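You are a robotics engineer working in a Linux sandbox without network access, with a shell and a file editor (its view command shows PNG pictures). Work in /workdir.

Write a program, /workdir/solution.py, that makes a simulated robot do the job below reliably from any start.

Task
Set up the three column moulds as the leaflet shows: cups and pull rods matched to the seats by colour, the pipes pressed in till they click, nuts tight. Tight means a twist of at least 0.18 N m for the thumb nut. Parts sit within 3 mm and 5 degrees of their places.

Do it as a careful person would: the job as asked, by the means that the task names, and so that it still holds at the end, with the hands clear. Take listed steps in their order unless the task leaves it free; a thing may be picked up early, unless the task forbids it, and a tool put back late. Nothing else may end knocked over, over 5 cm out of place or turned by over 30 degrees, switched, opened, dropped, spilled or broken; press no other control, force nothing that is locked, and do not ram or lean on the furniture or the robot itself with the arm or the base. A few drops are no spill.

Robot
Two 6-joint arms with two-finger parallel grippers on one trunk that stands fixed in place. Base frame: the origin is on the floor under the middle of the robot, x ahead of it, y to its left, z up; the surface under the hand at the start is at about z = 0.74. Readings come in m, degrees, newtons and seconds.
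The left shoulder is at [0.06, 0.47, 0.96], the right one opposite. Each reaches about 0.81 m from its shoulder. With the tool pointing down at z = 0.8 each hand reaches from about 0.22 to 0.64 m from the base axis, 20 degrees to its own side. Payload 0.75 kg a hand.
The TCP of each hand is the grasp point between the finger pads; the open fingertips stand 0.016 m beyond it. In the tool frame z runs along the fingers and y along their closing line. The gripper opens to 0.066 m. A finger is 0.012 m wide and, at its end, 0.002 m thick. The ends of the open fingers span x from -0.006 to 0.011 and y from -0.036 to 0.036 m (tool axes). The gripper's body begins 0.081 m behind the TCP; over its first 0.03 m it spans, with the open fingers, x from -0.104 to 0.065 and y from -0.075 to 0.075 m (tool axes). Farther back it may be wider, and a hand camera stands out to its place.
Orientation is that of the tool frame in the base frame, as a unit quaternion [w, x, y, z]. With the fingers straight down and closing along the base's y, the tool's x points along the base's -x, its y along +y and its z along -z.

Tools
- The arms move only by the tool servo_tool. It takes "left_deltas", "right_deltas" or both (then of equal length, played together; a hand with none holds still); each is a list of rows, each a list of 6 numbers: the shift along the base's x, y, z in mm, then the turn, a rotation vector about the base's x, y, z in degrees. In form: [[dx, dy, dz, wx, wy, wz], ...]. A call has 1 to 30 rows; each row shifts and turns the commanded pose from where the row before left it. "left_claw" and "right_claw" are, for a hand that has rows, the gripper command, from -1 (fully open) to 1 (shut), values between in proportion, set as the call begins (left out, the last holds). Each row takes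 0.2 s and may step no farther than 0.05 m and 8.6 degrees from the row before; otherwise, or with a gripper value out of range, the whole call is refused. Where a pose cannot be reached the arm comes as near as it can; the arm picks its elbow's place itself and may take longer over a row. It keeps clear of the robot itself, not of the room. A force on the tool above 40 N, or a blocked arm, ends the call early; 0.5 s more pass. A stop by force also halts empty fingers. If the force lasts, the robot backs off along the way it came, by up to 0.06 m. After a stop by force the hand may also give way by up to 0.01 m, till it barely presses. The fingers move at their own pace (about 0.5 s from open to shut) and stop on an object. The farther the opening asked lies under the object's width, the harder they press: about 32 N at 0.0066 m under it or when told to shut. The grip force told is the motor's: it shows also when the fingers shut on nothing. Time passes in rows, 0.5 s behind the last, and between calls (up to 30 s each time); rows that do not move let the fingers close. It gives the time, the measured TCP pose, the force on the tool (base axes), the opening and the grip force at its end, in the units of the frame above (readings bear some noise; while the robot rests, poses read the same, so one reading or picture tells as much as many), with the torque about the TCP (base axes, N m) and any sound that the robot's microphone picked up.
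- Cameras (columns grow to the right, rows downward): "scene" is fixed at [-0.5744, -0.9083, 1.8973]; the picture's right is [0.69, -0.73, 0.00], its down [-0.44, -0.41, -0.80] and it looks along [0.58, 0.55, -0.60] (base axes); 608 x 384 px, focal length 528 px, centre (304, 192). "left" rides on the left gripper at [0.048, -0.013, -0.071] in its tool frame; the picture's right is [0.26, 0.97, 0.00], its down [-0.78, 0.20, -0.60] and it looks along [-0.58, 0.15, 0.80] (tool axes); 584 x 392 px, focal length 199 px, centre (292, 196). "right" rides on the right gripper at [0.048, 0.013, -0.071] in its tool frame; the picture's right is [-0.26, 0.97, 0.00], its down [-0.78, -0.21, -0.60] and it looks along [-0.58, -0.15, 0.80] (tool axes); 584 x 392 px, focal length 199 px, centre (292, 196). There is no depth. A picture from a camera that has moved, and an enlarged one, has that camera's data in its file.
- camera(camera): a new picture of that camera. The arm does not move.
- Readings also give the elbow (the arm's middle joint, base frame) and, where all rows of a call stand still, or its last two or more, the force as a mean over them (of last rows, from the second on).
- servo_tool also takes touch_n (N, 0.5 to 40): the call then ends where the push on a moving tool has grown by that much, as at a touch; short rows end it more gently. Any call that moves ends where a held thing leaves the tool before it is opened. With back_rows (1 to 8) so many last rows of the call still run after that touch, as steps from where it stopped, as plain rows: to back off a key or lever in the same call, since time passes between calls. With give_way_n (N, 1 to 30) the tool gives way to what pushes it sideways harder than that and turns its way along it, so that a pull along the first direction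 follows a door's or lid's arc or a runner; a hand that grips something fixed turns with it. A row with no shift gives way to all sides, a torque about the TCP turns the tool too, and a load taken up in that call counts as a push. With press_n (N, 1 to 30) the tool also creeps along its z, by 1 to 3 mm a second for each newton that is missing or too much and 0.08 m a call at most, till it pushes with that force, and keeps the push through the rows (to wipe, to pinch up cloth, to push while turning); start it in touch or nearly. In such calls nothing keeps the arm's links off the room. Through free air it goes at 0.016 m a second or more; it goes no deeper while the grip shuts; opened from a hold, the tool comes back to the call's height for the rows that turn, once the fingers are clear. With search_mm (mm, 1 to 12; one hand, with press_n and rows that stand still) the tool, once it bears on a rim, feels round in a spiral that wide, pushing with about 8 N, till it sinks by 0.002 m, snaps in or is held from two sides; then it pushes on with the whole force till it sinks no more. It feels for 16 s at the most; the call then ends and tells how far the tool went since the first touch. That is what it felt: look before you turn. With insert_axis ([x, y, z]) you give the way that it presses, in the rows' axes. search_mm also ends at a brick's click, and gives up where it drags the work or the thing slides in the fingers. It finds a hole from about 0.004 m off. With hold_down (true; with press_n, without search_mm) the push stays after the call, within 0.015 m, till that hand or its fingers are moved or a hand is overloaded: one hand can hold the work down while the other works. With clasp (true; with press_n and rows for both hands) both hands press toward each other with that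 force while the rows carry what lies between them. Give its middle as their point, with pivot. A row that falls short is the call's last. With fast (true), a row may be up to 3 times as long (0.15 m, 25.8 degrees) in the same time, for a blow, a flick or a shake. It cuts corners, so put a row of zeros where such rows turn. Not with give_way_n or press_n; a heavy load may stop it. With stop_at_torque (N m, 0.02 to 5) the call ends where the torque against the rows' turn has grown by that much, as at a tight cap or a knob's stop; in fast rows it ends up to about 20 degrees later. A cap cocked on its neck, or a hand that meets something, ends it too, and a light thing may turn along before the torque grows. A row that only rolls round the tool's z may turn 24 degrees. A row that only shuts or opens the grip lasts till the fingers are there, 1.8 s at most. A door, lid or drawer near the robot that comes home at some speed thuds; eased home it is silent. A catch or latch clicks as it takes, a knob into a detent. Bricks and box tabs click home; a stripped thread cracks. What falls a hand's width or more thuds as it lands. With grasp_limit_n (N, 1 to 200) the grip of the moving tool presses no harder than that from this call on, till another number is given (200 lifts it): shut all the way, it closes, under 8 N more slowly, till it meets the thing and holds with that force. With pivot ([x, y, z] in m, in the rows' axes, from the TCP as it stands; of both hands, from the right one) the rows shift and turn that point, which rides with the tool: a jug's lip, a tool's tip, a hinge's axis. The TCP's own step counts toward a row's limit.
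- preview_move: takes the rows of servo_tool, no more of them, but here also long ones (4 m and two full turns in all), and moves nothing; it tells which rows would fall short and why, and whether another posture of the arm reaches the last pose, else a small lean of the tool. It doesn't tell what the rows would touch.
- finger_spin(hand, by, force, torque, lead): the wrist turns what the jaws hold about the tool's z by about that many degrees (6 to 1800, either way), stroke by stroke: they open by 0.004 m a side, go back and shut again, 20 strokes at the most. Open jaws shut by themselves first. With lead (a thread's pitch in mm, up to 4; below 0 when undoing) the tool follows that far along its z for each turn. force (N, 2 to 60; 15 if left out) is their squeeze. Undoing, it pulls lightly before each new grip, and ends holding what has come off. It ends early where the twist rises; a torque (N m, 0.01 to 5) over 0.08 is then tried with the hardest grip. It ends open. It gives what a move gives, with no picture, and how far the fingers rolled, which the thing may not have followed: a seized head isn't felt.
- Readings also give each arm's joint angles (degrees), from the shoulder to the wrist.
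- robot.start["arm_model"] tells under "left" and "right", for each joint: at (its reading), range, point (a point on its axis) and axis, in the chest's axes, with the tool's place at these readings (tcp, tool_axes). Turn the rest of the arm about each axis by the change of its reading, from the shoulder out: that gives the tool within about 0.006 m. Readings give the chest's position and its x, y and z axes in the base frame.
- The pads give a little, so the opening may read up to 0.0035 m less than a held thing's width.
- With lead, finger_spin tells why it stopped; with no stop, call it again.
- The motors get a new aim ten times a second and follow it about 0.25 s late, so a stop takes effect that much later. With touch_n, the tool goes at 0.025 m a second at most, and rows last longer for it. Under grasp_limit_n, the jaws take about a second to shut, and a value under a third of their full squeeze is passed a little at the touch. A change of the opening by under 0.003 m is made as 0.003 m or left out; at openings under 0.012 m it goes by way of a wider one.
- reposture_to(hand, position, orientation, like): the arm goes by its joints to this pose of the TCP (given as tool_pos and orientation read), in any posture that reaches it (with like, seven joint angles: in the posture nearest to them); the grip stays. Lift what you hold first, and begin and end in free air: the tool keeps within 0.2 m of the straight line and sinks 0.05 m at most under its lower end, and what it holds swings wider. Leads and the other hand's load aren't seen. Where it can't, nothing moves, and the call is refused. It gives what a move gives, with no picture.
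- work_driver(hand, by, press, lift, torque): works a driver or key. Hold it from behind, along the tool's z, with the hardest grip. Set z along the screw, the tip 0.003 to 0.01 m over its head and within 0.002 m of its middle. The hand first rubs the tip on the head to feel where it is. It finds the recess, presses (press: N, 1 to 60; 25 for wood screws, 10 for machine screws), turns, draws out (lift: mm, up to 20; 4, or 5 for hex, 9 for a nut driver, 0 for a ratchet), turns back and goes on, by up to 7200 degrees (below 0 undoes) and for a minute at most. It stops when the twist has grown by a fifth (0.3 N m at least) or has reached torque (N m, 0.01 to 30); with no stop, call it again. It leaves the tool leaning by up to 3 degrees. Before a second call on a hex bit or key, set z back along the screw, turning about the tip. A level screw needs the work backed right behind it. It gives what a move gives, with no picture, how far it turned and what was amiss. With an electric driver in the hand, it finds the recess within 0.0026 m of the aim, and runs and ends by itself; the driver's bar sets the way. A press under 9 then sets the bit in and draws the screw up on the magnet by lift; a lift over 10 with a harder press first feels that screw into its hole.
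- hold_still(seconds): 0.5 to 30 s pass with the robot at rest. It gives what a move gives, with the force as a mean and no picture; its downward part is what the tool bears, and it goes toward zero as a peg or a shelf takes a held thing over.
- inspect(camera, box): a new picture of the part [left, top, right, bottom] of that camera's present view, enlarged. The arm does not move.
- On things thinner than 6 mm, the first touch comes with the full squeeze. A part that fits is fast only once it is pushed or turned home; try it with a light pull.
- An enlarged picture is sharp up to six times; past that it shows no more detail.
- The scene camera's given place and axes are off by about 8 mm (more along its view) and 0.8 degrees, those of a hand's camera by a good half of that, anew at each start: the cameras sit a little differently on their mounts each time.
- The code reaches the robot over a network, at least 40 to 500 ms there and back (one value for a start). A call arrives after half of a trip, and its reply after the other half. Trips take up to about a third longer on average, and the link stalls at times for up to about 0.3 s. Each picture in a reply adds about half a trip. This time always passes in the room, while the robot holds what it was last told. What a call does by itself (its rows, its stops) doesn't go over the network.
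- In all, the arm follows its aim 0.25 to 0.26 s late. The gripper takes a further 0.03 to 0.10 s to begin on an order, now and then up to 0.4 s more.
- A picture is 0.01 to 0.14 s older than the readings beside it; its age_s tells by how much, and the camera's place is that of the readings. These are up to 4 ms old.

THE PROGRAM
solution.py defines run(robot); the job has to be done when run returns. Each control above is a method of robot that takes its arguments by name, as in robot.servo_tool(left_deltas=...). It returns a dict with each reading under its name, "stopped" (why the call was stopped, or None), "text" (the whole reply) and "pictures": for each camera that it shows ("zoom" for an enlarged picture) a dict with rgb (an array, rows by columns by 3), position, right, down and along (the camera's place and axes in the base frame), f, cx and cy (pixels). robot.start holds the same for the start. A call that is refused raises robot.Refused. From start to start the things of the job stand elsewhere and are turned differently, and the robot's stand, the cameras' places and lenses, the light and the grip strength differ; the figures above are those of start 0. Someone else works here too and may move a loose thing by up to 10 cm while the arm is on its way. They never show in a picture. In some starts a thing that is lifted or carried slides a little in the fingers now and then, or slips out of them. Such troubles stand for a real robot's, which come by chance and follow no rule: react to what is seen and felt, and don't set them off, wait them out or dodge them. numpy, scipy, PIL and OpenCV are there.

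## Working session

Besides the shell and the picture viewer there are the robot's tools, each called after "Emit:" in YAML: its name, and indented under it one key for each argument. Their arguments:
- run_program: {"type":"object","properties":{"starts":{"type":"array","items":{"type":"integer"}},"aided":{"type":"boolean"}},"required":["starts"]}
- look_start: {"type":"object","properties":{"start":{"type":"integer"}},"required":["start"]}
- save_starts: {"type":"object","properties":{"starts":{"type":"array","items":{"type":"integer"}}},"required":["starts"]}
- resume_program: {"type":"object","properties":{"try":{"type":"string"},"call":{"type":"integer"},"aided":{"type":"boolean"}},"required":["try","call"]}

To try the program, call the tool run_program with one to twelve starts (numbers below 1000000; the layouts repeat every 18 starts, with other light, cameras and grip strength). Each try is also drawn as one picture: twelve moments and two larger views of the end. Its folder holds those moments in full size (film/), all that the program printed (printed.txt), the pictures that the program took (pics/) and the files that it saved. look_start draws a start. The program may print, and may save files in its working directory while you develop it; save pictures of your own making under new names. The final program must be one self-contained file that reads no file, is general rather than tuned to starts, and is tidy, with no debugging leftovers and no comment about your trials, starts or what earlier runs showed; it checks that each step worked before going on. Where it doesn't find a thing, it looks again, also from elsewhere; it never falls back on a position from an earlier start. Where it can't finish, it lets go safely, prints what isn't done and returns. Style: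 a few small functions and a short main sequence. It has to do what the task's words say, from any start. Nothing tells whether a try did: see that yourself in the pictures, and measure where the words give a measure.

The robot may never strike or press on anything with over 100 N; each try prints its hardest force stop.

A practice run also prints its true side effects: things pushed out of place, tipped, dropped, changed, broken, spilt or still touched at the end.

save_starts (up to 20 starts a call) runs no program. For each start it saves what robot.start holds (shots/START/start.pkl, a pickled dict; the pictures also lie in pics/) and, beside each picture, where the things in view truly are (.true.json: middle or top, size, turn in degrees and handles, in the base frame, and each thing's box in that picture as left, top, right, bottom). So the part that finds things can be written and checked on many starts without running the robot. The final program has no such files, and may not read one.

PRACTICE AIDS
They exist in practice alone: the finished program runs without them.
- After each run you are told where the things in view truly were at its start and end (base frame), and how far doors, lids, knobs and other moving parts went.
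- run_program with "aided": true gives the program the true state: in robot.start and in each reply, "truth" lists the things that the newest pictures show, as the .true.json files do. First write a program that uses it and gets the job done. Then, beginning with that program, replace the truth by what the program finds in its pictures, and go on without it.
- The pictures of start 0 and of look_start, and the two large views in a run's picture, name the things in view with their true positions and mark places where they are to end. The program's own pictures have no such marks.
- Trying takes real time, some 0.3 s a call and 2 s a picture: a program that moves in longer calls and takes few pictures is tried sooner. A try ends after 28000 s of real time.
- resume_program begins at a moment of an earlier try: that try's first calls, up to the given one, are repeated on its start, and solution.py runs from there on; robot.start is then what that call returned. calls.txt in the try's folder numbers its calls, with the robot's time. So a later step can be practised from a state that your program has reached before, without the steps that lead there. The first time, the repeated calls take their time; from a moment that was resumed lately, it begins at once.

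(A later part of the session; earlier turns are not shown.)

View /workdir/runs/027_start69/film.png

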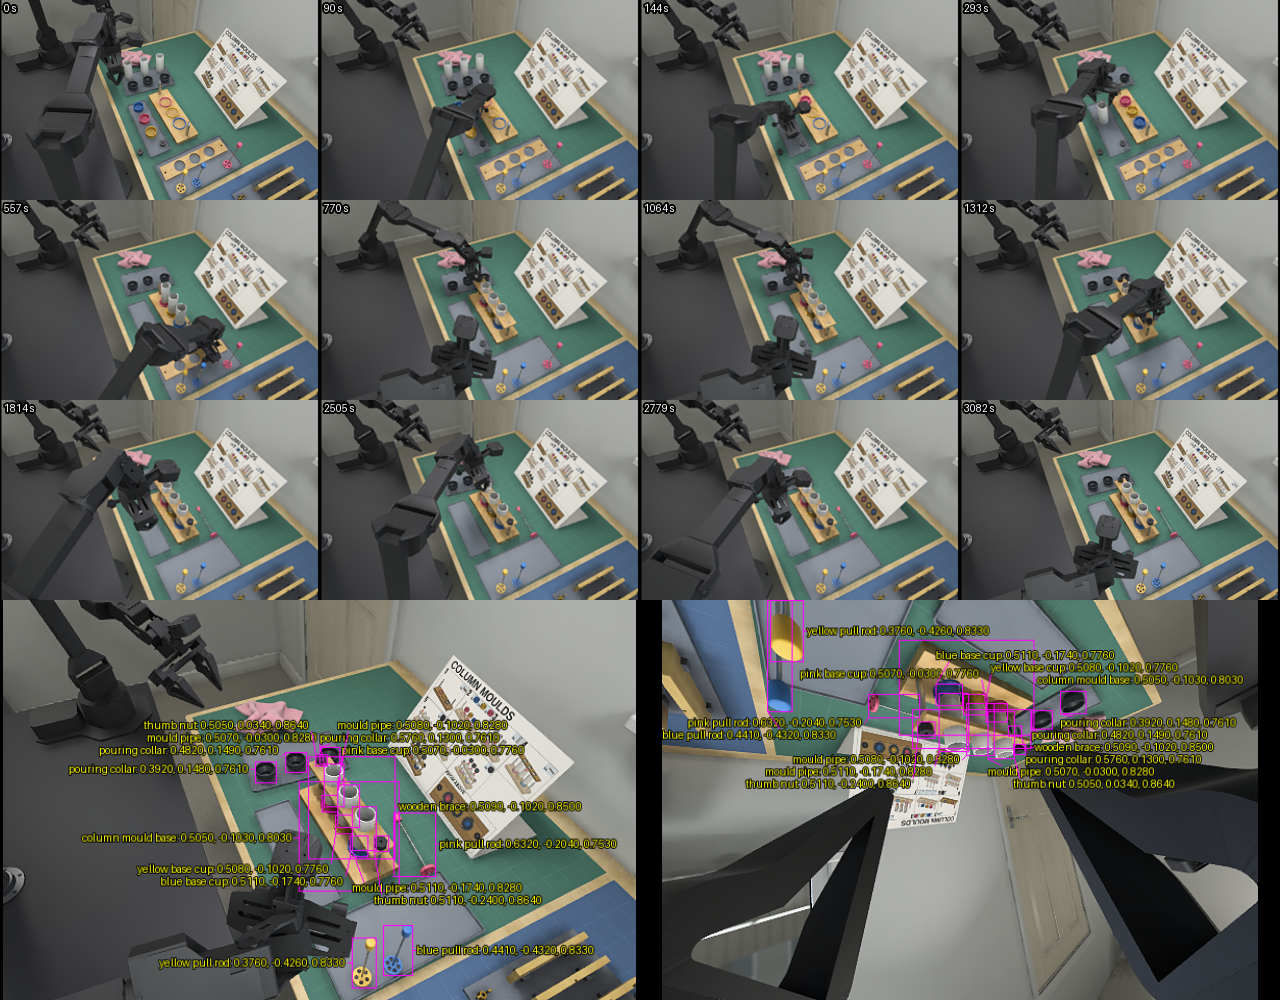

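```bash
cd /workdir; ls; wc -l src/*.py; cat build
```

```text
__pycache__
build
dev
lg
log.txt
pics
runs
shots
solution.py
src
start0
tmp
vw
  129 src/a_geom.py
  140 src/b_shape.py
  259 src/c_vision.py
  198 src/d_arm.py
  221 src/e_plan.py
  431 src/f_job.py
  243 src/g_job.py
   71 src/y_dev.py
   16 src/y_scen.py
 1708 total
#!/bin/bash
# ./build [files]: concatenates the sources into solution.py
cd /workdir/src; { echo 'import os; os.environ["OMP_NUM_THREADS"]=os.environ["OPENBLAS_NUM_THREADS"]="1"'; cat [a-x]_*.py "$@"; } > ../solution.py; python3 -m py_compile ../solution.py
```

```bash
cd /workdir; cat src/f_job.py
```

```text
# ---------------------------------------------------------------- looking

def note(*words): pass  # dev
UNITS = np.r_[[MM] * 3, [DEG] * 3]  # dev


def guesses(view, part, anyhow):
    """For each way and level on which a part may rest: how far to trust it, the resting pose and likely poses."""
    base, brace = view.things[:2]
    levels = [TABLE if part is base else TRAY]
    if part.upset and part not in (base, brace):
        levels += [TABLE + BOARD_TOP * MM] + [brace.points()[:, Z].max()] * bool(brace.place)
    mask = view.showing([BACKGROUND, WOOD] if part.upset else [BACKGROUND])
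    for level in levels:
        for rest, yaws in part.rests()[:None if anyhow else 1]:
            rest, likely = shift(z=level) @ rest, []
            for score, T in scan(view, mask, part, rest, yaws):
                supported = level == levels[0] or base.solids[0].distance(apply(inv(base.pose()), [[*T[:2, 3], TABLE]])) < .01
                distinct = all(abs(T - other)[:3, 3].max() > .015 or abs(T - other).max() > .5 for other in likely)
                if score > .12 and supported and distinct and len(likely) < (16 if part.kind in ("base", "nut") else 6):
                    likely.append(T)
            # A cup that stands upright also shows every edge of one that is upside down.
            trust = .62 if part.kind == "cup" and tilt(rest) > 3 else .88 if tilt(rest) > .1 or part is brace else 1
            yield trust * (1 if level == levels[0] else .9), rest, likely


def spot(view, part, anyhow):
    """The places at which a view may show a lost part, the best first: the merit, the middle, the guess and its fit."""
    taken = [thing.middle() for thing in view.things[2:] if isinstance(thing, Part) and thing.known]
    finds, best = [], 0
    for trust, rest, likely in guesses(view, part, anyhow):
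        for T in likely:
            for _ in range(3 if best < SURE * trust or T is likely[0] else 0):
                fit = Fit([view], part, part.lay(T))
                merit = fit.quality and trust * fit.merit() * fit.coverage()
                if merit < .25:
                    break
                middle, way = apply(fit.pose(), [0, 0, part.height / 2]), fit.pose() @ inv(rest)
                if all(norm(middle - other) > .022 for other in taken):
                    finds.append((merit * part.trust(middle, tilt(rest)), middle, T, fit))
                    best = max(best, finds[-1][0])
                T = shift(*apply(way, [0, 0, rest[Z, 3]])[:2]) @ turn(Z, heading(way)) @ rest
        if best > SURE and not part.upset:
            break
    finds.sort(key=lambda find: -find[0])
    return [find for i, find in enumerate(finds) if all(norm(find[1] - better[1]) > .03 for better in finds[:i])]


def stations(jitter):
    """Places to look at the table from: the side, the tool's pose and the corners of what it shows."""
    for x, z, lean, near, far, ys in ((.3, 1.14, 14, .25, .65, (-.07, -.31, .1, .27)),
                                      (.3, 1.03, 2, .21, .46, (-.04, -.22, -.4, .06, .22, .38)),
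                                      (.43, 1.02, 16, .38, .65, (-.1, -.25, -.42, .1, .25, .4))):
        for y in ys + RNG.uniform(-jitter, jitter, len(ys)):
            corners = box((near, far), (y - .17, y + .17), [TRAY]) + [(far - .055, y, .9)]
            yield "left" if y > 0 else "right", shift(x, y, z) @ turn(Y, np.pi - lean * DEG), np.array(corners)


class Bench:
    """The two arms and the parts, and the ways to see and to handle them."""

    def __init__(self, robot):
        self.arms = [Arm(robot, side) for side in SHOULDERS]
        self.base, self.brace = Part("base", "wood"), Part("brace", "wood")
        self.cups, self.rods = ({colour: Part(kind, colour) for colour in SEAT_X} for kind in ("cup", "rod"))
        self.pipes, self.collars, self.nuts = ([Part(kind, colour) for _ in range(n)] for kind, colour, n in
                                               (("pipe", "white", 3), ("collar", "black", 3), ("nut", "black", 2)))
        self.parts = [self.base, self.brace, *self.cups.values(), *self.collars, *self.pipes, *self.rods.values(), *self.nuts]
        self.sites, self.away = [], set(self.arms)
        for arm in self.arms:
            self.look([arm])

    def other(self, arm):
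        return self.arms[arm is self.arms[0]]

    def view(self, arm, points):
        return View(arm.photograph(points), arm.camera, self.parts + [arm.fingers for arm in self.arms])

    def look(self, arms, first=(), points=None, others=0):
        """Takes a picture from each of these hands, and once more if the base is not where it should be.
        Fits the base, these parts and so many others near them."""
        for leeways in (LEEWAYS[:1], LEEWAYS):
            views = [self.view(arm, points) for arm in arms]
            for arm, view in zip(arms, views):
                if not arm.held:
                    track([view], arm.fingers)
            fits = {self.base: track(views, self.base, leeways)} if self.base.known else {}
            if all(fit.count < 25 or fit.quality > FOUND for fit in fits.values()):
                break
        fits |= {part: track(views, part, LEEWAYS) for part in first if part.known}
        centre = first[0].middle() if first else arms[0].tool.pose()[:3, 3]
        near = sorted((part for part in self.parts if part.known), key=lambda part: norm(part.middle() - centre))
        return views, fits | {part: track(views, part) for part in near[:others] if part not in fits}

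    def watch(self, arm, part, rim):
        """Looks closely from both hands at a part and at what stands round the point `rim`. Gives the part's fit."""
        placed = [thing for thing in self.parts if thing.place and thing is not part]
        guides = sorted(placed, key=lambda thing: norm(thing.points() - rim, axis=1).min())[:3]
        for guide in guides:
            guide.loosen(guide.give)
        self.base.stir(.3)
        points = np.r_[part.points(), rim + box((-.04, .04), (-.04, .04), (-.03, 0))]
        fits = self.look([arm, self.other(arm)], [*guides, part], points)[1]
        fit = fits.pop(part)
        if sum(each.count for each in fits.values()) > 100 and max(each.quality for each in fits.values()) < SEEN:
            self.base.lose()
        return fit

    def find(self, arm, view, part, anyhow):
        """Looks all over a view for a lost part. Doubtful finds are decided in enlarged pictures."""
        last, finds = part.pose(), spot(view, part, anyhow)
        if finds and (finds[0][0] < SURE or tilt(finds[0][2]) > .1):
            doubtful, finds = [find for find in finds[:3] if find[0] > SEEN + .03], []
            for _, middle, T, _ in doubtful:
                if all(find[0] < SURE for find in finds):
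                    finds += spot(self.view(arm, apply(T, part.cloud)), part, anyhow)
                    note("closer", part.name, _d[0] if (_d := [f for f in doubtful if f[1] is middle][0]) else 0, middle / MM, *[(round(f[0], 2), f[1] / MM, round(tilt(f[2]) / DEG)) for f in finds[-2:]])
        merit, _, T, fit = max(finds + [(FOUND, None, last, None)], key=lambda find: find[0])
        part.lay(T)
        if fit:
            fit.accept()
            part.known = True
            note("found", part.name, merit, part.middle() / MM, tilt(part.pose()) / DEG)

    def search(self, effort=0):
        """Looks from one station after another until every part is known, first where it or its like was seen."""
        tour, fresh = list(stations(.03 * (effort > 1))), not self.base.known and not self.base.upset
        for count in range(len(tour)):
            lost = [part for part in self.parts if not part.known]
            if not lost:
                return
            hints = [part.middle() for part in lost[:1] + self.parts if part.kind == lost[0].kind and part.middle()[Z] > TABLE]
            if hints and (count >= 4 or not fresh):
                tour.sort(key=lambda station: norm(station[2].mean(0) - hints[0]))
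            side, T, corners = tour.pop(0)
            arm = self.arms[side == "right"]
            self.travel(arm, T, FULL_OPENING)
            (view,), missed = self.look([arm], points=corners, others=len(self.parts))[0], set()
            for part in lost:
                if not missed & {part.name, "base"}:
                    self.find(arm, view, part, count >= 4 or not fresh)
                    missed |= set() if part.known else {part.name}

    # ------------------------------------------------------------ moving

    def park(self, arm):
        """Puts a hand where it is out of the way and sees the base from the side."""
        side = np.sign(SHOULDERS[arm.side][Y])
        x, y = np.clip(self.base.middle()[:2], (.47, -.12), (.56, .12))
        T = shift(x - .21, y + .27 * side, 1.04) @ turn(Z, -50 * DEG * side) @ turn(Y, np.pi - 46 * DEG)
        arm.follow(self.way(arm, T), FULL_OPENING, gently=False)
        self.away.discard(arm)
        if self.base.known:
            self.look([arm], others=5)

    def way(self, arm, T):
        balls = hand_balls(FULL_OPENING)
        if arm.held:
            cloud = apply(inv(arm.tool.pose()), arm.held.points())
            balls = np.r_[balls, np.c_[cloud, np.zeros(len(cloud))]]
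        return Room(self.parts + [self.other(arm).fingers], arm.held).path(arm, arm.joints(T), balls)

    def travel(self, arm, T, opening=None):
        """Moves a hand through free air, after parking the other one."""
        if self.other(arm) in self.away:
            self.park(self.other(arm))
        self.away.add(arm)
        arm.follow(self.way(arm, T), opening, gently=False)

    # ------------------------------------------------------------ taking

    def approach(self, arm, part, aim):
        """Brings the open fingers round a part, to the tool pose `aim()`."""
        def above(z):
            return shift(z=part.points()[:, Z].max() - apply(aim(), PAD)[Z] + z) @ aim()

        self.travel(arm, above(.037), part.gape())
        for again in (True, False):
            part.loosen(part.give)
            fits = self.look([arm], [part], others=7)[1]
            enough = .3 if again or tilt(part.pose()) < 30 * DEG else .42
            gone = [thing for thing, fit in fits.items() if not thing.place and
                    (fit.merit() < enough if thing is part else fit.count > 60 and fit.quality < .15)]
            for thing in gone:
                thing.miss()
            if gone:
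                raise Trouble(f"the {gone[0].name} is not where it was")
            if again:
                arm.slide(above(.017))
        arm.settle(above(.017), PAD, 1.5 * MM, 6 * MM, 6 * MM)
        arm.slide(shift(z=2 * MM) @ aim())
        arm.settle(aim(), PAD, 1.2 * MM, 1.5 * MM, 2 * MM)
        if (arm.tool.pose() - aim())[Z, 3] > 6 * MM:
            raise Trouble(f"the hand does not get down to the {part.name}")

    def pick(self, arm, part, grip):
        self.approach(arm, part, lambda: part.pose() @ grip)
        if part.goal.distance(part) > .04:
            part.home = part.pose()
            if tilt(part.home) < 4 * DEG and part.home[Z, 3] < TRAY + 5 * MM and part.kind in ("cup", "pipe", "collar"):
                self.sites.append(part.home[:3, 3])
        arm.grip(0)
        if not -5 * MM < arm.opening - part.width < 1.2 * MM:
            part.lose()
            raise Trouble(f"the fingers did not get the {part.name}")
        arm.held, arm.heard = part, ""
        part.hang(arm.tool, inv(grip), about(grip @ pose(PAD), spread((1, .2, 1), (.8, 2, .8))), 1.5)
        self.lift(arm)
        note("in hand", part.name, arm.opening / MM, arm.reply[arm.side + "_gripper_force"])

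    @staticmethod
    def lift(arm):
        """Lifts the held part off the table, or out of the place that it was going to."""
        part = arm.held
        out = part.goal.over + .01 - part.goal.height(part) if part.goal.distance(part) < .04 else 0
        arm.rise(max(.035, out), gently=False)

    def stops(self, part, lying):
        """Free poses on the table in which to set a part down, upright or lying."""
        room, cloud = Room(self.parts, part), np.r_[part.cloud, part.cloud * (.4, .4, 1)]
        rest = next(T for T, _ in part.rests() if abs(tilt(T) - lying * np.pi / 2) < 5 * DEG)
        sites = [np.r_[apply(part.home if part.parent else part.pose(), [0, 0, part.height / 2])[:2], TRAY]] * lying
        poses = []
        for site in sites + sorted(self.sites, key=lambda site: abs(site[Y])):
            for T in [pose(site) @ turn(Z, yaw * DEG) @ rest for yaw in range(0, 360 if lying else 1, 30)]:
                free = all(solid.distance(apply(back @ T, cloud)).min() > 6 * MM for solid, back, _ in room.solids)
                if free and all(abs(T - other).max() > .04 for other in poses):
                    poses.append(T)
        return poses[:30 if lying else 4]

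    def route(self, part, place):
        """The cheapest way of a part to its place: the cost, the arm, the end and the grip to take it by,
        and the pose in which to set it down on the way, if it has to be taken anew.
        A hand that leans backward is avoided, since the part then hides its own foot from the camera."""
        room, ends = Room(self.parts, part), [np.eye(4)] + [part.flip()] * int(part.kind == "pipe" and tilt(part.pose()) > 1)
        grips = [(arm, lean, grip) for arm in self.arms for lean, grip in part.grips()]
        fussy = 2 if part.kind in ("pipe", "nut") else 1

        def costs(T, opening=part.gape(), rise=.04):
            return part.tried + [room.best_spin(arm, T, part.spins(), grip, opening, rise)[0] for arm, _, grip in grips]

        first, stops, tables = np.array([costs(part.pose() @ end) for end in ends]), [None], []
        last = costs(place.pose(), part.width + 6 * MM, place.over + .02) + [
            fussy * (lean / (30 * DEG)) ** 2 + 6 * (lean < 0) + 20 * abs(apply(grip, PAD)[X]) for _, lean, grip in grips]
        onward = [last]
        for lying, bearable in ((False, 7), (True, 22)) if part is not self.brace else ():
            if (first[:, None] + onward).min() > bearable:
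                stops += self.stops(part, lying)
                tables += [costs(T) for T in stops[len(tables) + 1:]]
                for _ in range(2):
                    onward = [last] + [table + 5 + (table + onward).min() for table in tables]
        totals = first[:, None] + onward
        end, stop, index = np.unravel_index(totals.argmin(), totals.shape)
        return totals.min(), part, index, ends[end], stops[stop]

    def fetch(self, place):
        """Takes the handiest part for a place in a grip in which it can be put in. Gives the arm."""
        for _ in range(5):
            parts = [part for part in place.parts if part.known and not part.place]
            routes = [self.route(part, place) for part in [part for part in parts if part.goal is place] or parts]
            if not routes:
                raise Trouble(f"no {place.parts[0].name} is in sight")
            cost, part, index, end, stop = min(routes, key=lambda route: route[0])
            if cost == np.inf:
                part.miss()
                raise Trouble(f"no arm can bring the {part.name} to its place")
            arm, (_, grip) = self.arms[index // len(part.grips())], part.grips()[index % len(part.grips())]
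            note("fetch", part.name, cost, (arm.side, round(_ / DEG)), "" if stop is None else "relay %s %.0f" % (stop[:3, 3] / MM, tilt(stop) / DEG))
            if end[Z, 3]:
                part.hang(None, part.pose() @ end, part.give, 2)
            part.goal, spin = place, Room(self.parts, part).best_spin(arm, part.pose(), part.spins(), grip, part.gape(), .04)[1]
            part.tried[index] += 1
            self.pick(arm, part, turn(Z, spin) @ grip)
            if stop is None:
                return arm
            self.set_down(arm, [stop])
        raise Trouble(f"the {part.name} does not come to lie well")

    # ------------------------------------------------------------ putting

    def bring(self, arm, places):
        """Carries the held part over the first of these places at which it can be put well. Gives that place."""
        part, options = arm.held, []
        room, grip = Room(self.parts, part), inv(part.pose()) @ arm.tool.pose()
        for place in places:
            cost, place.spin = room.best_spin(arm, shift(z=5 * MM) @ place.pose(), part.spins(), grip,
                                              part.width + 6 * MM, place.over + .01)
            options.append((max(cost, 8), place))
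        cost, place = min(options, key=lambda option: option[0], default=(np.inf, None))
        if cost == np.inf:
            raise Trouble(f"the {part.name} cannot be put down in this grip")
        place.aside = np.zeros(2)
        self.travel(arm, place.aim(arm, place.over + .025))
        part.stir(1)
        return place

    def sight(self, arm, place, z):
        """Measures where the held part is against the rim at this height over its place."""
        for enough in (FOUND, SEEN):
            if not arm.holding():
                raise Trouble(f"the {arm.held.name} has left the fingers")
            fit = self.watch(arm, arm.held, place.pose()[:3, 3] + [0, 0, z])
            if not self.base.known:
                raise Trouble("the base is not where it was")
            if fit.quality > enough:
                return
            arm.held.stir(3)
        raise Trouble(f"the {arm.held.name} cannot be made out in the fingers")

    def hover(self, arm, place, z, T=np.eye(4)):
        """Holds the part a little over the height z, and measures it there."""
        if place.height(arm.held) < z - 6 * MM:
            arm.rise(z - place.height(arm.held), 4 * MM, touching=True)
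        arm.slide(place.aim(arm, z + 2 * MM, T))
        arm.held.stir(.4)
        self.sight(arm, place, z)

    @staticmethod
    def line_up(arm, place, z, T=np.eye(4)):
        """Brings the held part's foot over its place, to half a millimetre."""
        arm.settle(place.aim(arm, z, T), apply(inv(arm.tool.pose()), arm.held.pose()[:3, 3]), .5 * MM, 2 * MM, 4 * MM)
        note("lined up", arm.held.name, to_twist(inv(shift(z=z) @ place.pose() @ T) @ arm.held.pose()) / UNITS, place.aside / MM)

    @staticmethod
    def lower(arm, place, z):
        """Moves the held part's foot straight to this height over its place. Tells how high it stays."""
        way = place.pose()[:3, 3] + [*place.aside, z] - arm.held.pose()[:3, 3]
        arm.slide(pose(way) @ arm.tool.pose(), 4 * MM, touching=True)
        note("lowered", arm.held.name, z * 1000, (arm.held.pose() - place.pose())[:3, 3] / MM)
        return place.height(arm.held)

    def sink(self, arm, place, z):
        """Lowers the held part toward this height, and tells whether it got there.
        Where it stops short, the brace and the nuts, which fit closely, feel for their studs."""
        part, limit = arm.held, min(place.entry - 2 * MM, max(z, place.slack) + 8 * MM)
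        if self.lower(arm, place, z) > limit and not arm.pressing(4.5):
            self.lower(arm, place, z - 5 * MM)
        if part is self.brace and place.height(part) > limit:
            arm.seek()
            note("sought", (part.pose() - place.pose())[:3, 3] / MM, arm.reply["stopped"])
        for radius in np.array([2, 3, 4, 5.5]) * MM if part in self.nuts else ():
            if place.height(part) > limit:
                T = pose(place.pose()[:3, 3] + [0, 0, place.entry - 8 * MM] - part.pose()[:3, 3]) @ arm.tool.pose()
                circle = [shift(radius * np.cos(a), radius * np.sin(a)) @ T for a in np.linspace(0, 2 * np.pi, 13)]
                arm.follow([arm.joints(T) for T in circle], gently=False, touching=True)
                self.base.stir(2)
                note("rubbed", radius / MM, (part.pose() - place.pose())[:3, 3] / MM)
        return place.height(part) < limit

    def enter(self, arm, place):
        """Gets the held part past the rim and down to its place, as told by the arm's giving way and by sight."""
        bottom = place.slack - 4 * MM
        depths = [z for z in (place.entry - 8 * MM, place.entry - 16 * MM) if z > bottom + 2 * MM]
        depths += [place.slack + 5 * MM] * int(place.entry > place.slack + .03) + [bottom]
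        for _ in place.tries(8):
            self.hover(arm, place, place.entry + 4.5 * MM)
            self.line_up(arm, place, place.entry + 4.5 * MM)
            if all(self.sink(arm, place, z) for z in depths):
                arm.held.stir(1)
                self.sight(arm, place, place.entry)
                note("down", arm.held.name, to_twist(inv(place.pose()) @ arm.held.pose()) / UNITS)
                if place.holds(arm.held) or "snap" in arm.heard:
                    return
        raise Trouble(f"the {arm.held.name} does not go in")

    def release(self, arm, place):
        """Lets go, lifts the hand clear and checks the part."""
        part, arm.held, T = arm.held, None, arm.tool.pose()
        part.clicked = "snap" in arm.heard
        part.lose()
        arm.grip(part.gape())
        arm.settle(T, PAD, 2.5 * MM, 6 * MM, 6 * MM)
        arm.rise(part.points()[:, Z].max() - apply(arm.tool.pose(), PAD)[Z] + .03)
        self.confirm(arm, part, place)
        if not (part.place if place.on else part.known):
            raise Trouble(f"the {part.name} does not stand at its place")

    def confirm(self, arm, part, place):
        """Looks whether a part that has left the hand is at this place, askew on it, or gone."""
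        last, parent, yaw = part.pose(), place.on and place.on.part, heading(inv(place.pose()) @ part.pose())
        part.hang(parent, place.nominal @ shift(z=place.slack) @ turn(Z, yaw), spread(1, 1), 1.5)
        quality = self.watch(arm, part, place.pose()[:3, 3] + [0, 0, place.entry]).quality
        note("released", part.name, quality, to_twist(inv(place.pose()) @ part.pose()) / UNITS)
        if parent and quality > (FOUND if part.kind == "cup" else SEEN) and place.holds(part, 4 * MM):
            x, y, z = apply(inv(place.pose()), part.middle())
            yaw = heading(inv(place.pose()) @ part.pose())
            T = shift(*np.clip((x, y), -place.play, place.play), np.clip(z - part.height / 2, 0, place.slack * 1.2))
            T = T @ turn(Z, round(yaw / np.pi) * np.pi if part is self.brace else yaw)
            part.hang(parent, place.nominal @ T, spread((place.play / MM / 10,) * 2 + (.05,), .03), 4)
            part.place, place.part = place, part
        elif quality > FOUND and place.height(part) > -5 * MM:
            part.hang(None, part.pose(), spread(1, .7), 1)
        else:
            part.hang(None, last, part.give, 0)
            part.miss()
        part.upset = not part.known

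    def set_down(self, arm, poses):
        place = self.bring(arm, [Place(None, T) for T in poses])
        self.watch(arm, arm.held, place.pose()[:3, 3])
        arm.slide(place.aim(arm, 6 * MM))
        self.lower(arm, place, -3 * MM)
        self.release(arm, place)

    def empty(self, arm):
        """Frees a hand. What it holds stays at its place if it is there, else it is put back."""
        part = arm.held
        if not arm.holding():
            if part:
                part.lose()
            arm.held = None
            arm.grip(min(FULL_OPENING, arm.opening + 18 * MM))
            if arm.tool.pose()[Z, 3] < TABLE + .22:
                arm.rise(.05)
        elif part.goal.holds(part):
            self.release(arm, part.goal)
        else:
            self.lift(arm)
            homes = [part.home] * int(tilt(part.home) < 4 * DEG or part is self.brace)
            self.set_down(arm, homes + ([] if part is self.brace else self.stops(part, False) + self.stops(part, True)))

    def recover(self, effort):
        """Frees the hands and looks for what is lost, first at its place if it was lost close to it."""
        for arm in list(self.away):
            self.empty(arm)
        for part in self.parts:
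            if self.base.known and not part.known and part.goal and not part.goal.part and part.goal.distance(part) < .04:
                self.confirm(self.arms[0], part, part.goal)
        self.search(effort)
```

```bash
cd /workdir; cat src/g_job.py
```

```text
# ---------------------------------------------------------------- the job

def take_to(bench, place):
    """Fetches a part for a place and holds it over there. Gives the arm."""
    arm = bench.fetch(place)
    bench.bring(arm, [place])
    bench.sight(arm, place, place.over)
    return arm


def put_in(bench, place):
    if not place.part:
        arm = take_to(bench, place)
        if place.over > place.entry:
            bench.line_up(arm, place, place.over + 5 * MM)
        bench.enter(arm, place)
        bench.release(arm, place)


def press(arm, point):
    """Presses straight down with this point of the tool, harder and harder, till something snaps."""
    start = apply(arm.tool.pose(), point)
    q = arm.q
    for force in (6, 10, 14, 17, 20, 23, 26, 30):
        way = apply(arm.tool.pose(), point) - start
        if "snap" in arm.heard or way[Z] < -6 * MM:
            break
        q = q + arm.joints(shift(*-.7 * way[:2]) @ arm.tool.pose()) - arm.q
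        arm.push(q, point, force)
        note("pressed", force, (apply(arm.tool.pose(), point) - start) / MM, arm.heard)
    arm.push(arm.q, point, 0)


def press_rim(bench, pipe):
    """Presses a pipe home with the shut fingertips set across its rim."""
    room, tip = Room(bench.parts, pipe), np.array([3.5, 0, 16]) * MM
    options = [(*room.best_spin(arm, pipe.pose(), pipe.spins(), touch, 0, .04), lean, arm, touch)
               for lean in np.arange(0, 50, 10) * DEG for arm in bench.arms
               for touch in [shift(20.7 * MM, 0, pipe.height) @ turn(Y, np.pi - lean) @ pose(-tip)]]
    _, spin, _, arm, touch = min(options, key=lambda option: option[0] + 8 * option[2] ** 2)
    if spin is not None:
        bench.travel(arm, pipe.pose() @ turn(Z, spin) @ shift(z=.03) @ touch, 0)
        bench.watch(arm, pipe, apply(pipe.pose(), [0, 0, pipe.height]))
        arm.settle(pipe.pose() @ turn(Z, spin) @ shift(z=6 * MM) @ touch, tip, .7 * MM, 2 * MM, 3 * MM)
        arm.heard = ""
        arm.slide(pipe.pose() @ turn(Z, spin) @ shift(z=-4 * MM) @ touch, 3 * MM, touching=True)
        press(arm, tip)
        pipe.clicked = "snap" in arm.heard
        arm.rise(.04)


def put_pipe(bench, place):
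    if not place.part:
        arm = take_to(bench, place)
        bench.enter(arm, place)
        press(arm, apply(inv(arm.tool.pose()) @ arm.held.pose(), [0, 0, arm.held.grip_heights[0]]))
        place.on.part.loosen(spread((1, 1, 0), 0))
        bench.release(arm, place)
    for _ in range(3):
        if not place.part.clicked:
            press_rim(bench, place.part)


def fit_to_pipes(pipes, place):
    """The brace's shift and turn from its place that suit the tops of the pipes as they stand."""
    tops = [apply(inv(place.pose()) @ pipe.pose(), [0, 0, pipe.height]) for pipe in pipes]
    x, y, _ = np.array(sorted(tops, key=lambda top: top[X])).T
    seats = np.array(list(SEAT_X.values())) * MM
    note("tops", np.c_[x - seats, y].ravel() / MM)
    return shift(((x - seats).min() + (x - seats).max()) / 2, y.mean()) @ turn(Z, (y[2] - y[0]) / np.ptp(seats))


def put_brace(bench, place):
    """The near edges of the holes go down past the pipes' rims first and draw the pipes into line."""
    if place.part:
        return
    arm, near = take_to(bench, place), -np.sign(place.pose()[X, Y])
    fit = fit_to_pipes(bench.pipes, place)

    def rolled(aside, up, deg):
        return place.over + up * MM, fit @ shift(0, near * aside * MM) @ turn(X, -near * deg * DEG)

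    for _ in place.tries(8):
        bench.hover(arm, place, *rolled(2.5, 8, 8))
        fit = fit_to_pipes(bench.pipes, place)
        bench.line_up(arm, place, *rolled(2.5, 8, 8))
        for way in ((2.5, -2, 8), (-1, -5, 8), (0, -9, 0), (0, -12, 0)):
            arm.slide(place.aim(arm, *rolled(*way)), 2 * MM, touching=True)
            note("rolling", way, place.height(arm.held) / MM - place.over / MM)
        for pipe in bench.pipes:
            pipe.parent.loosen(spread((1, 1, 0), .2))
        bench.brace.loosen(spread((0, 0, 2), (4, 0, 0)))
        if place.height(arm.held) < place.over - 5 * MM:
            bench.enter(arm, place)
            return bench.release(arm, place)
    raise Trouble("the brace does not go over the pipes")


def plan_strokes(bench, nut, place):
    """The arm, the grip, the last spin and the length of the best strokes for turning a nut."""
    room, spins, options = Room(bench.parts, nut), np.arange(24) * 15 * DEG, []
    for arm in bench.arms:
        for lean, grip in nut.grips():
            if 0 <= lean < 50 * DEG:
                costs = np.array([room.best_spin(arm, place.pose(), [spin], grip, nut.gape(), .02)[0] for spin in spins])
                options += [(np.roll(costs, -i)[:n + 1].max() + 4 * (lean / (30 * DEG)) ** 2 - 1.3 * np.log2(n),
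                             arm, grip, spins[i], spins[n]) for i in range(24) for n in (3, 6, 9, 12)]
    cost, *plan = min(options, key=lambda option: option[0])
    note("strokes", cost, plan[0].side, tilt(plan[1] @ turn(Y, np.pi)) / DEG, plan[3] / DEG)
    if cost == np.inf:
        raise Trouble("no arm can turn the nut")
    return plan


def tighten(bench, nut, place):
    """Runs a nut down stroke by stroke, and feels for its seat in small steps over the last part of the way."""
    arm, grip, last, length = plan_strokes(bench, nut, place)
    twists, steps, unseen = [], round(length / (7.5 * DEG)), 0

    def at(spin, sink=0):
        return place.pose() @ shift(z=place.height(nut) - sink) @ turn(Z, spin) @ grip

    def start():
        most = last + length + 6 * DEG
        return most - (most - heading(inv(place.pose()) @ nut.pose())) % (45 * DEG)

    def measure():
        nut.loosen(spread((.2, .2, .5), (.2, .2, 6)))
        bench.base.stir(.7)
        fit = bench.watch(arm, nut, nut.middle())
        note("nut at", to_twist(inv(place.pose()) @ nut.pose()) / UNITS)
        if fit.quality < SEEN:
            nut.place = place.part = None
            nut.lose()
            raise Trouble("a nut is not on its stud")

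    nut.loosen(spread((0, 0, .3), (0, 0, 8)))
    bench.approach(arm, nut, lambda: at(start()))
    for stroke in range(round(16 * 2 * np.pi / length)):
        arm.settle(at(start()), PAD, 1.5 * MM, 2 * MM, 3 * MM)
        spins = np.linspace(start(), last, steps + 1)[1:]
        sinks = (start() - spins) / (2 * np.pi) * PITCH * MM
        free = int((place.height(nut) - sinks > NEAR_SEAT).sum())
        for k, some in enumerate(filter(len, [spins[:free], *spins[free:, None]])):
            arm.follow([arm.joints(at(spin, MM)) for spin in some], 0, wait=3 * (k == 0), gently=False, touching=True)
            twists.append(arm.twist())
            note("turned", stroke, k, place.height(nut) / MM, twists[-1], arm.opening / MM, to_twist(inv(at(some[-1])) @ arm.tool.pose()) / UNITS)
            if len(some) == 1 and np.median(twists + [-.1, 0]) - twists[-1] > TIGHT:
                nut.fix = nut.fix @ turn(Z, some[-1] - start())
                arm.push(arm.q, PAD, 0)
                arm.grip(nut.gape())
                arm.rise(.04)
                measure()
                note("tight at", place.height(nut) / MM)
                if place.height(nut) > 1.5 * MM:
                    raise Trouble("a nut sticks above its seat")
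                return
        nut.fix = nut.fix @ turn(Z, last - start()) @ shift(z=-sinks[-1] * (place.height(nut) > 0))
        arm.follow([arm.joints(at(spin)) for spin in np.linspace(last, start(), steps + 1)[1:]], nut.gape(), wait=3)
        unseen += length
        if unseen > 260 * DEG:
            unseen = 0
            measure()
    raise Trouble("a nut does not tighten")


NEAR_SEAT, TIGHT = 1.15 * MM, .32


def put_nut(bench, place):
    put_in(bench, place)
    tighten(bench, place.part, place)


def leaflet(bench):
    """The leaflet's steps in their order, each with the place that it fills."""
    def seat(x, z):
        return shift(x * MM, ROW_Y * MM, z * MM)

    def far_first(parts):
        """The seats' colours, from the farthest from these parts to the nearest."""
        y = np.mean([part.middle()[Y] for part in parts])
        return sorted(SEAT_X, key=lambda colour: -abs(cups[colour].pose()[Y, 3] - y))

    base = Place(None, np.eye(4))
    base.part, pipe_top = bench.base, SEAT_FLOOR + PIPE_STOP + PIPE_LENGTH
    cups = {colour: Place(base, seat(x, SEAT_FLOOR), [bench.cups[colour]], RING_TOP - SEAT_FLOOR) for colour, x in SEAT_X.items()}
    pipes = {colour: Place(cups[colour], shift(z=PIPE_STOP * MM), bench.pipes, CUP_HEIGHT - PIPE_STOP, slack=1.5, play=1)
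             for colour in far_first(bench.pipes)}
    brace = Place(base, seat(0, SHOULDER), [bench.brace], STUD_TOP - SHOULDER, over=pipe_top - SHOULDER, play=.3)
    nuts = [Place(base, seat(x, SHOULDER + BRACE_THICK), bench.nuts, STUD_TOP - SHOULDER - BRACE_THICK, slack=6, play=.3)
            for x in POST_X]
    rods = [Place(pipes[colour], np.eye(4), [bench.rods[colour]], PIPE_LENGTH) for colour in far_first(bench.rods.values())]
    collars = [Place(pipes[colour], shift(z=(PIPE_LENGTH - SPIGOT) * MM), bench.collars, SPIGOT,
                     over=ROD_LENGTH - PIPE_LENGTH + SPIGOT) for colour in far_first(bench.collars)]
    stages = ((put_in, cups.values()), (put_pipe, pipes.values()), (put_brace, [brace]), (put_nut, nuts),
              (put_in, rods), (put_in, collars))
    return [(step, place) for step, places in stages for place in places]


def find_parts(bench, _):
    bench.search()
    if not bench.base.known:
        raise Trouble("the base is not in sight")


def insist(bench, step, place):
    """Does a step and tells whether it worked. After trouble it frees the hands, looks for what is lost and goes again."""
    for effort in range(9):
        try:
            if effort:
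                bench.recover(effort)
            step(bench, place)
            return True
        except (Trouble, bench.arms[0].robot.Refused, np.linalg.LinAlgError) as trouble:
            print("Trouble:", trouble)
    return False


def withdraw(bench, _):
    for arm in list(bench.away):
        if arm.held:
            bench.empty(arm)
        bench.park(arm)


def report(bench, finished):
    """Looks the stand over from both sides and prints what is not done."""
    fits = bench.look(bench.arms, points=np.r_[bench.base.points(), bench.base.points() + [0, 0, .1]], others=len(bench.parts))[1]
    missing = [part.name for part in bench.parts[1:] if not part.place or fits[part].count > 40 and fits[part].quality < .2]
    unheard = sum(not pipe.clicked for pipe in bench.pipes if pipe.place)
    if missing:
        print("Not in place:", ", ".join(missing))
    if unheard:
        print("Pipes that were not heard to click:", unheard)
    print("The three moulds are set up." if finished and not missing and not unheard else "The job is not finished.")


def run(robot):
    bench = Bench(robot)
    finished = insist(bench, find_parts, None) and all(insist(bench, step, place) for step, place in leaflet(bench))
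    insist(bench, withdraw, None)
    report(bench, finished)
```

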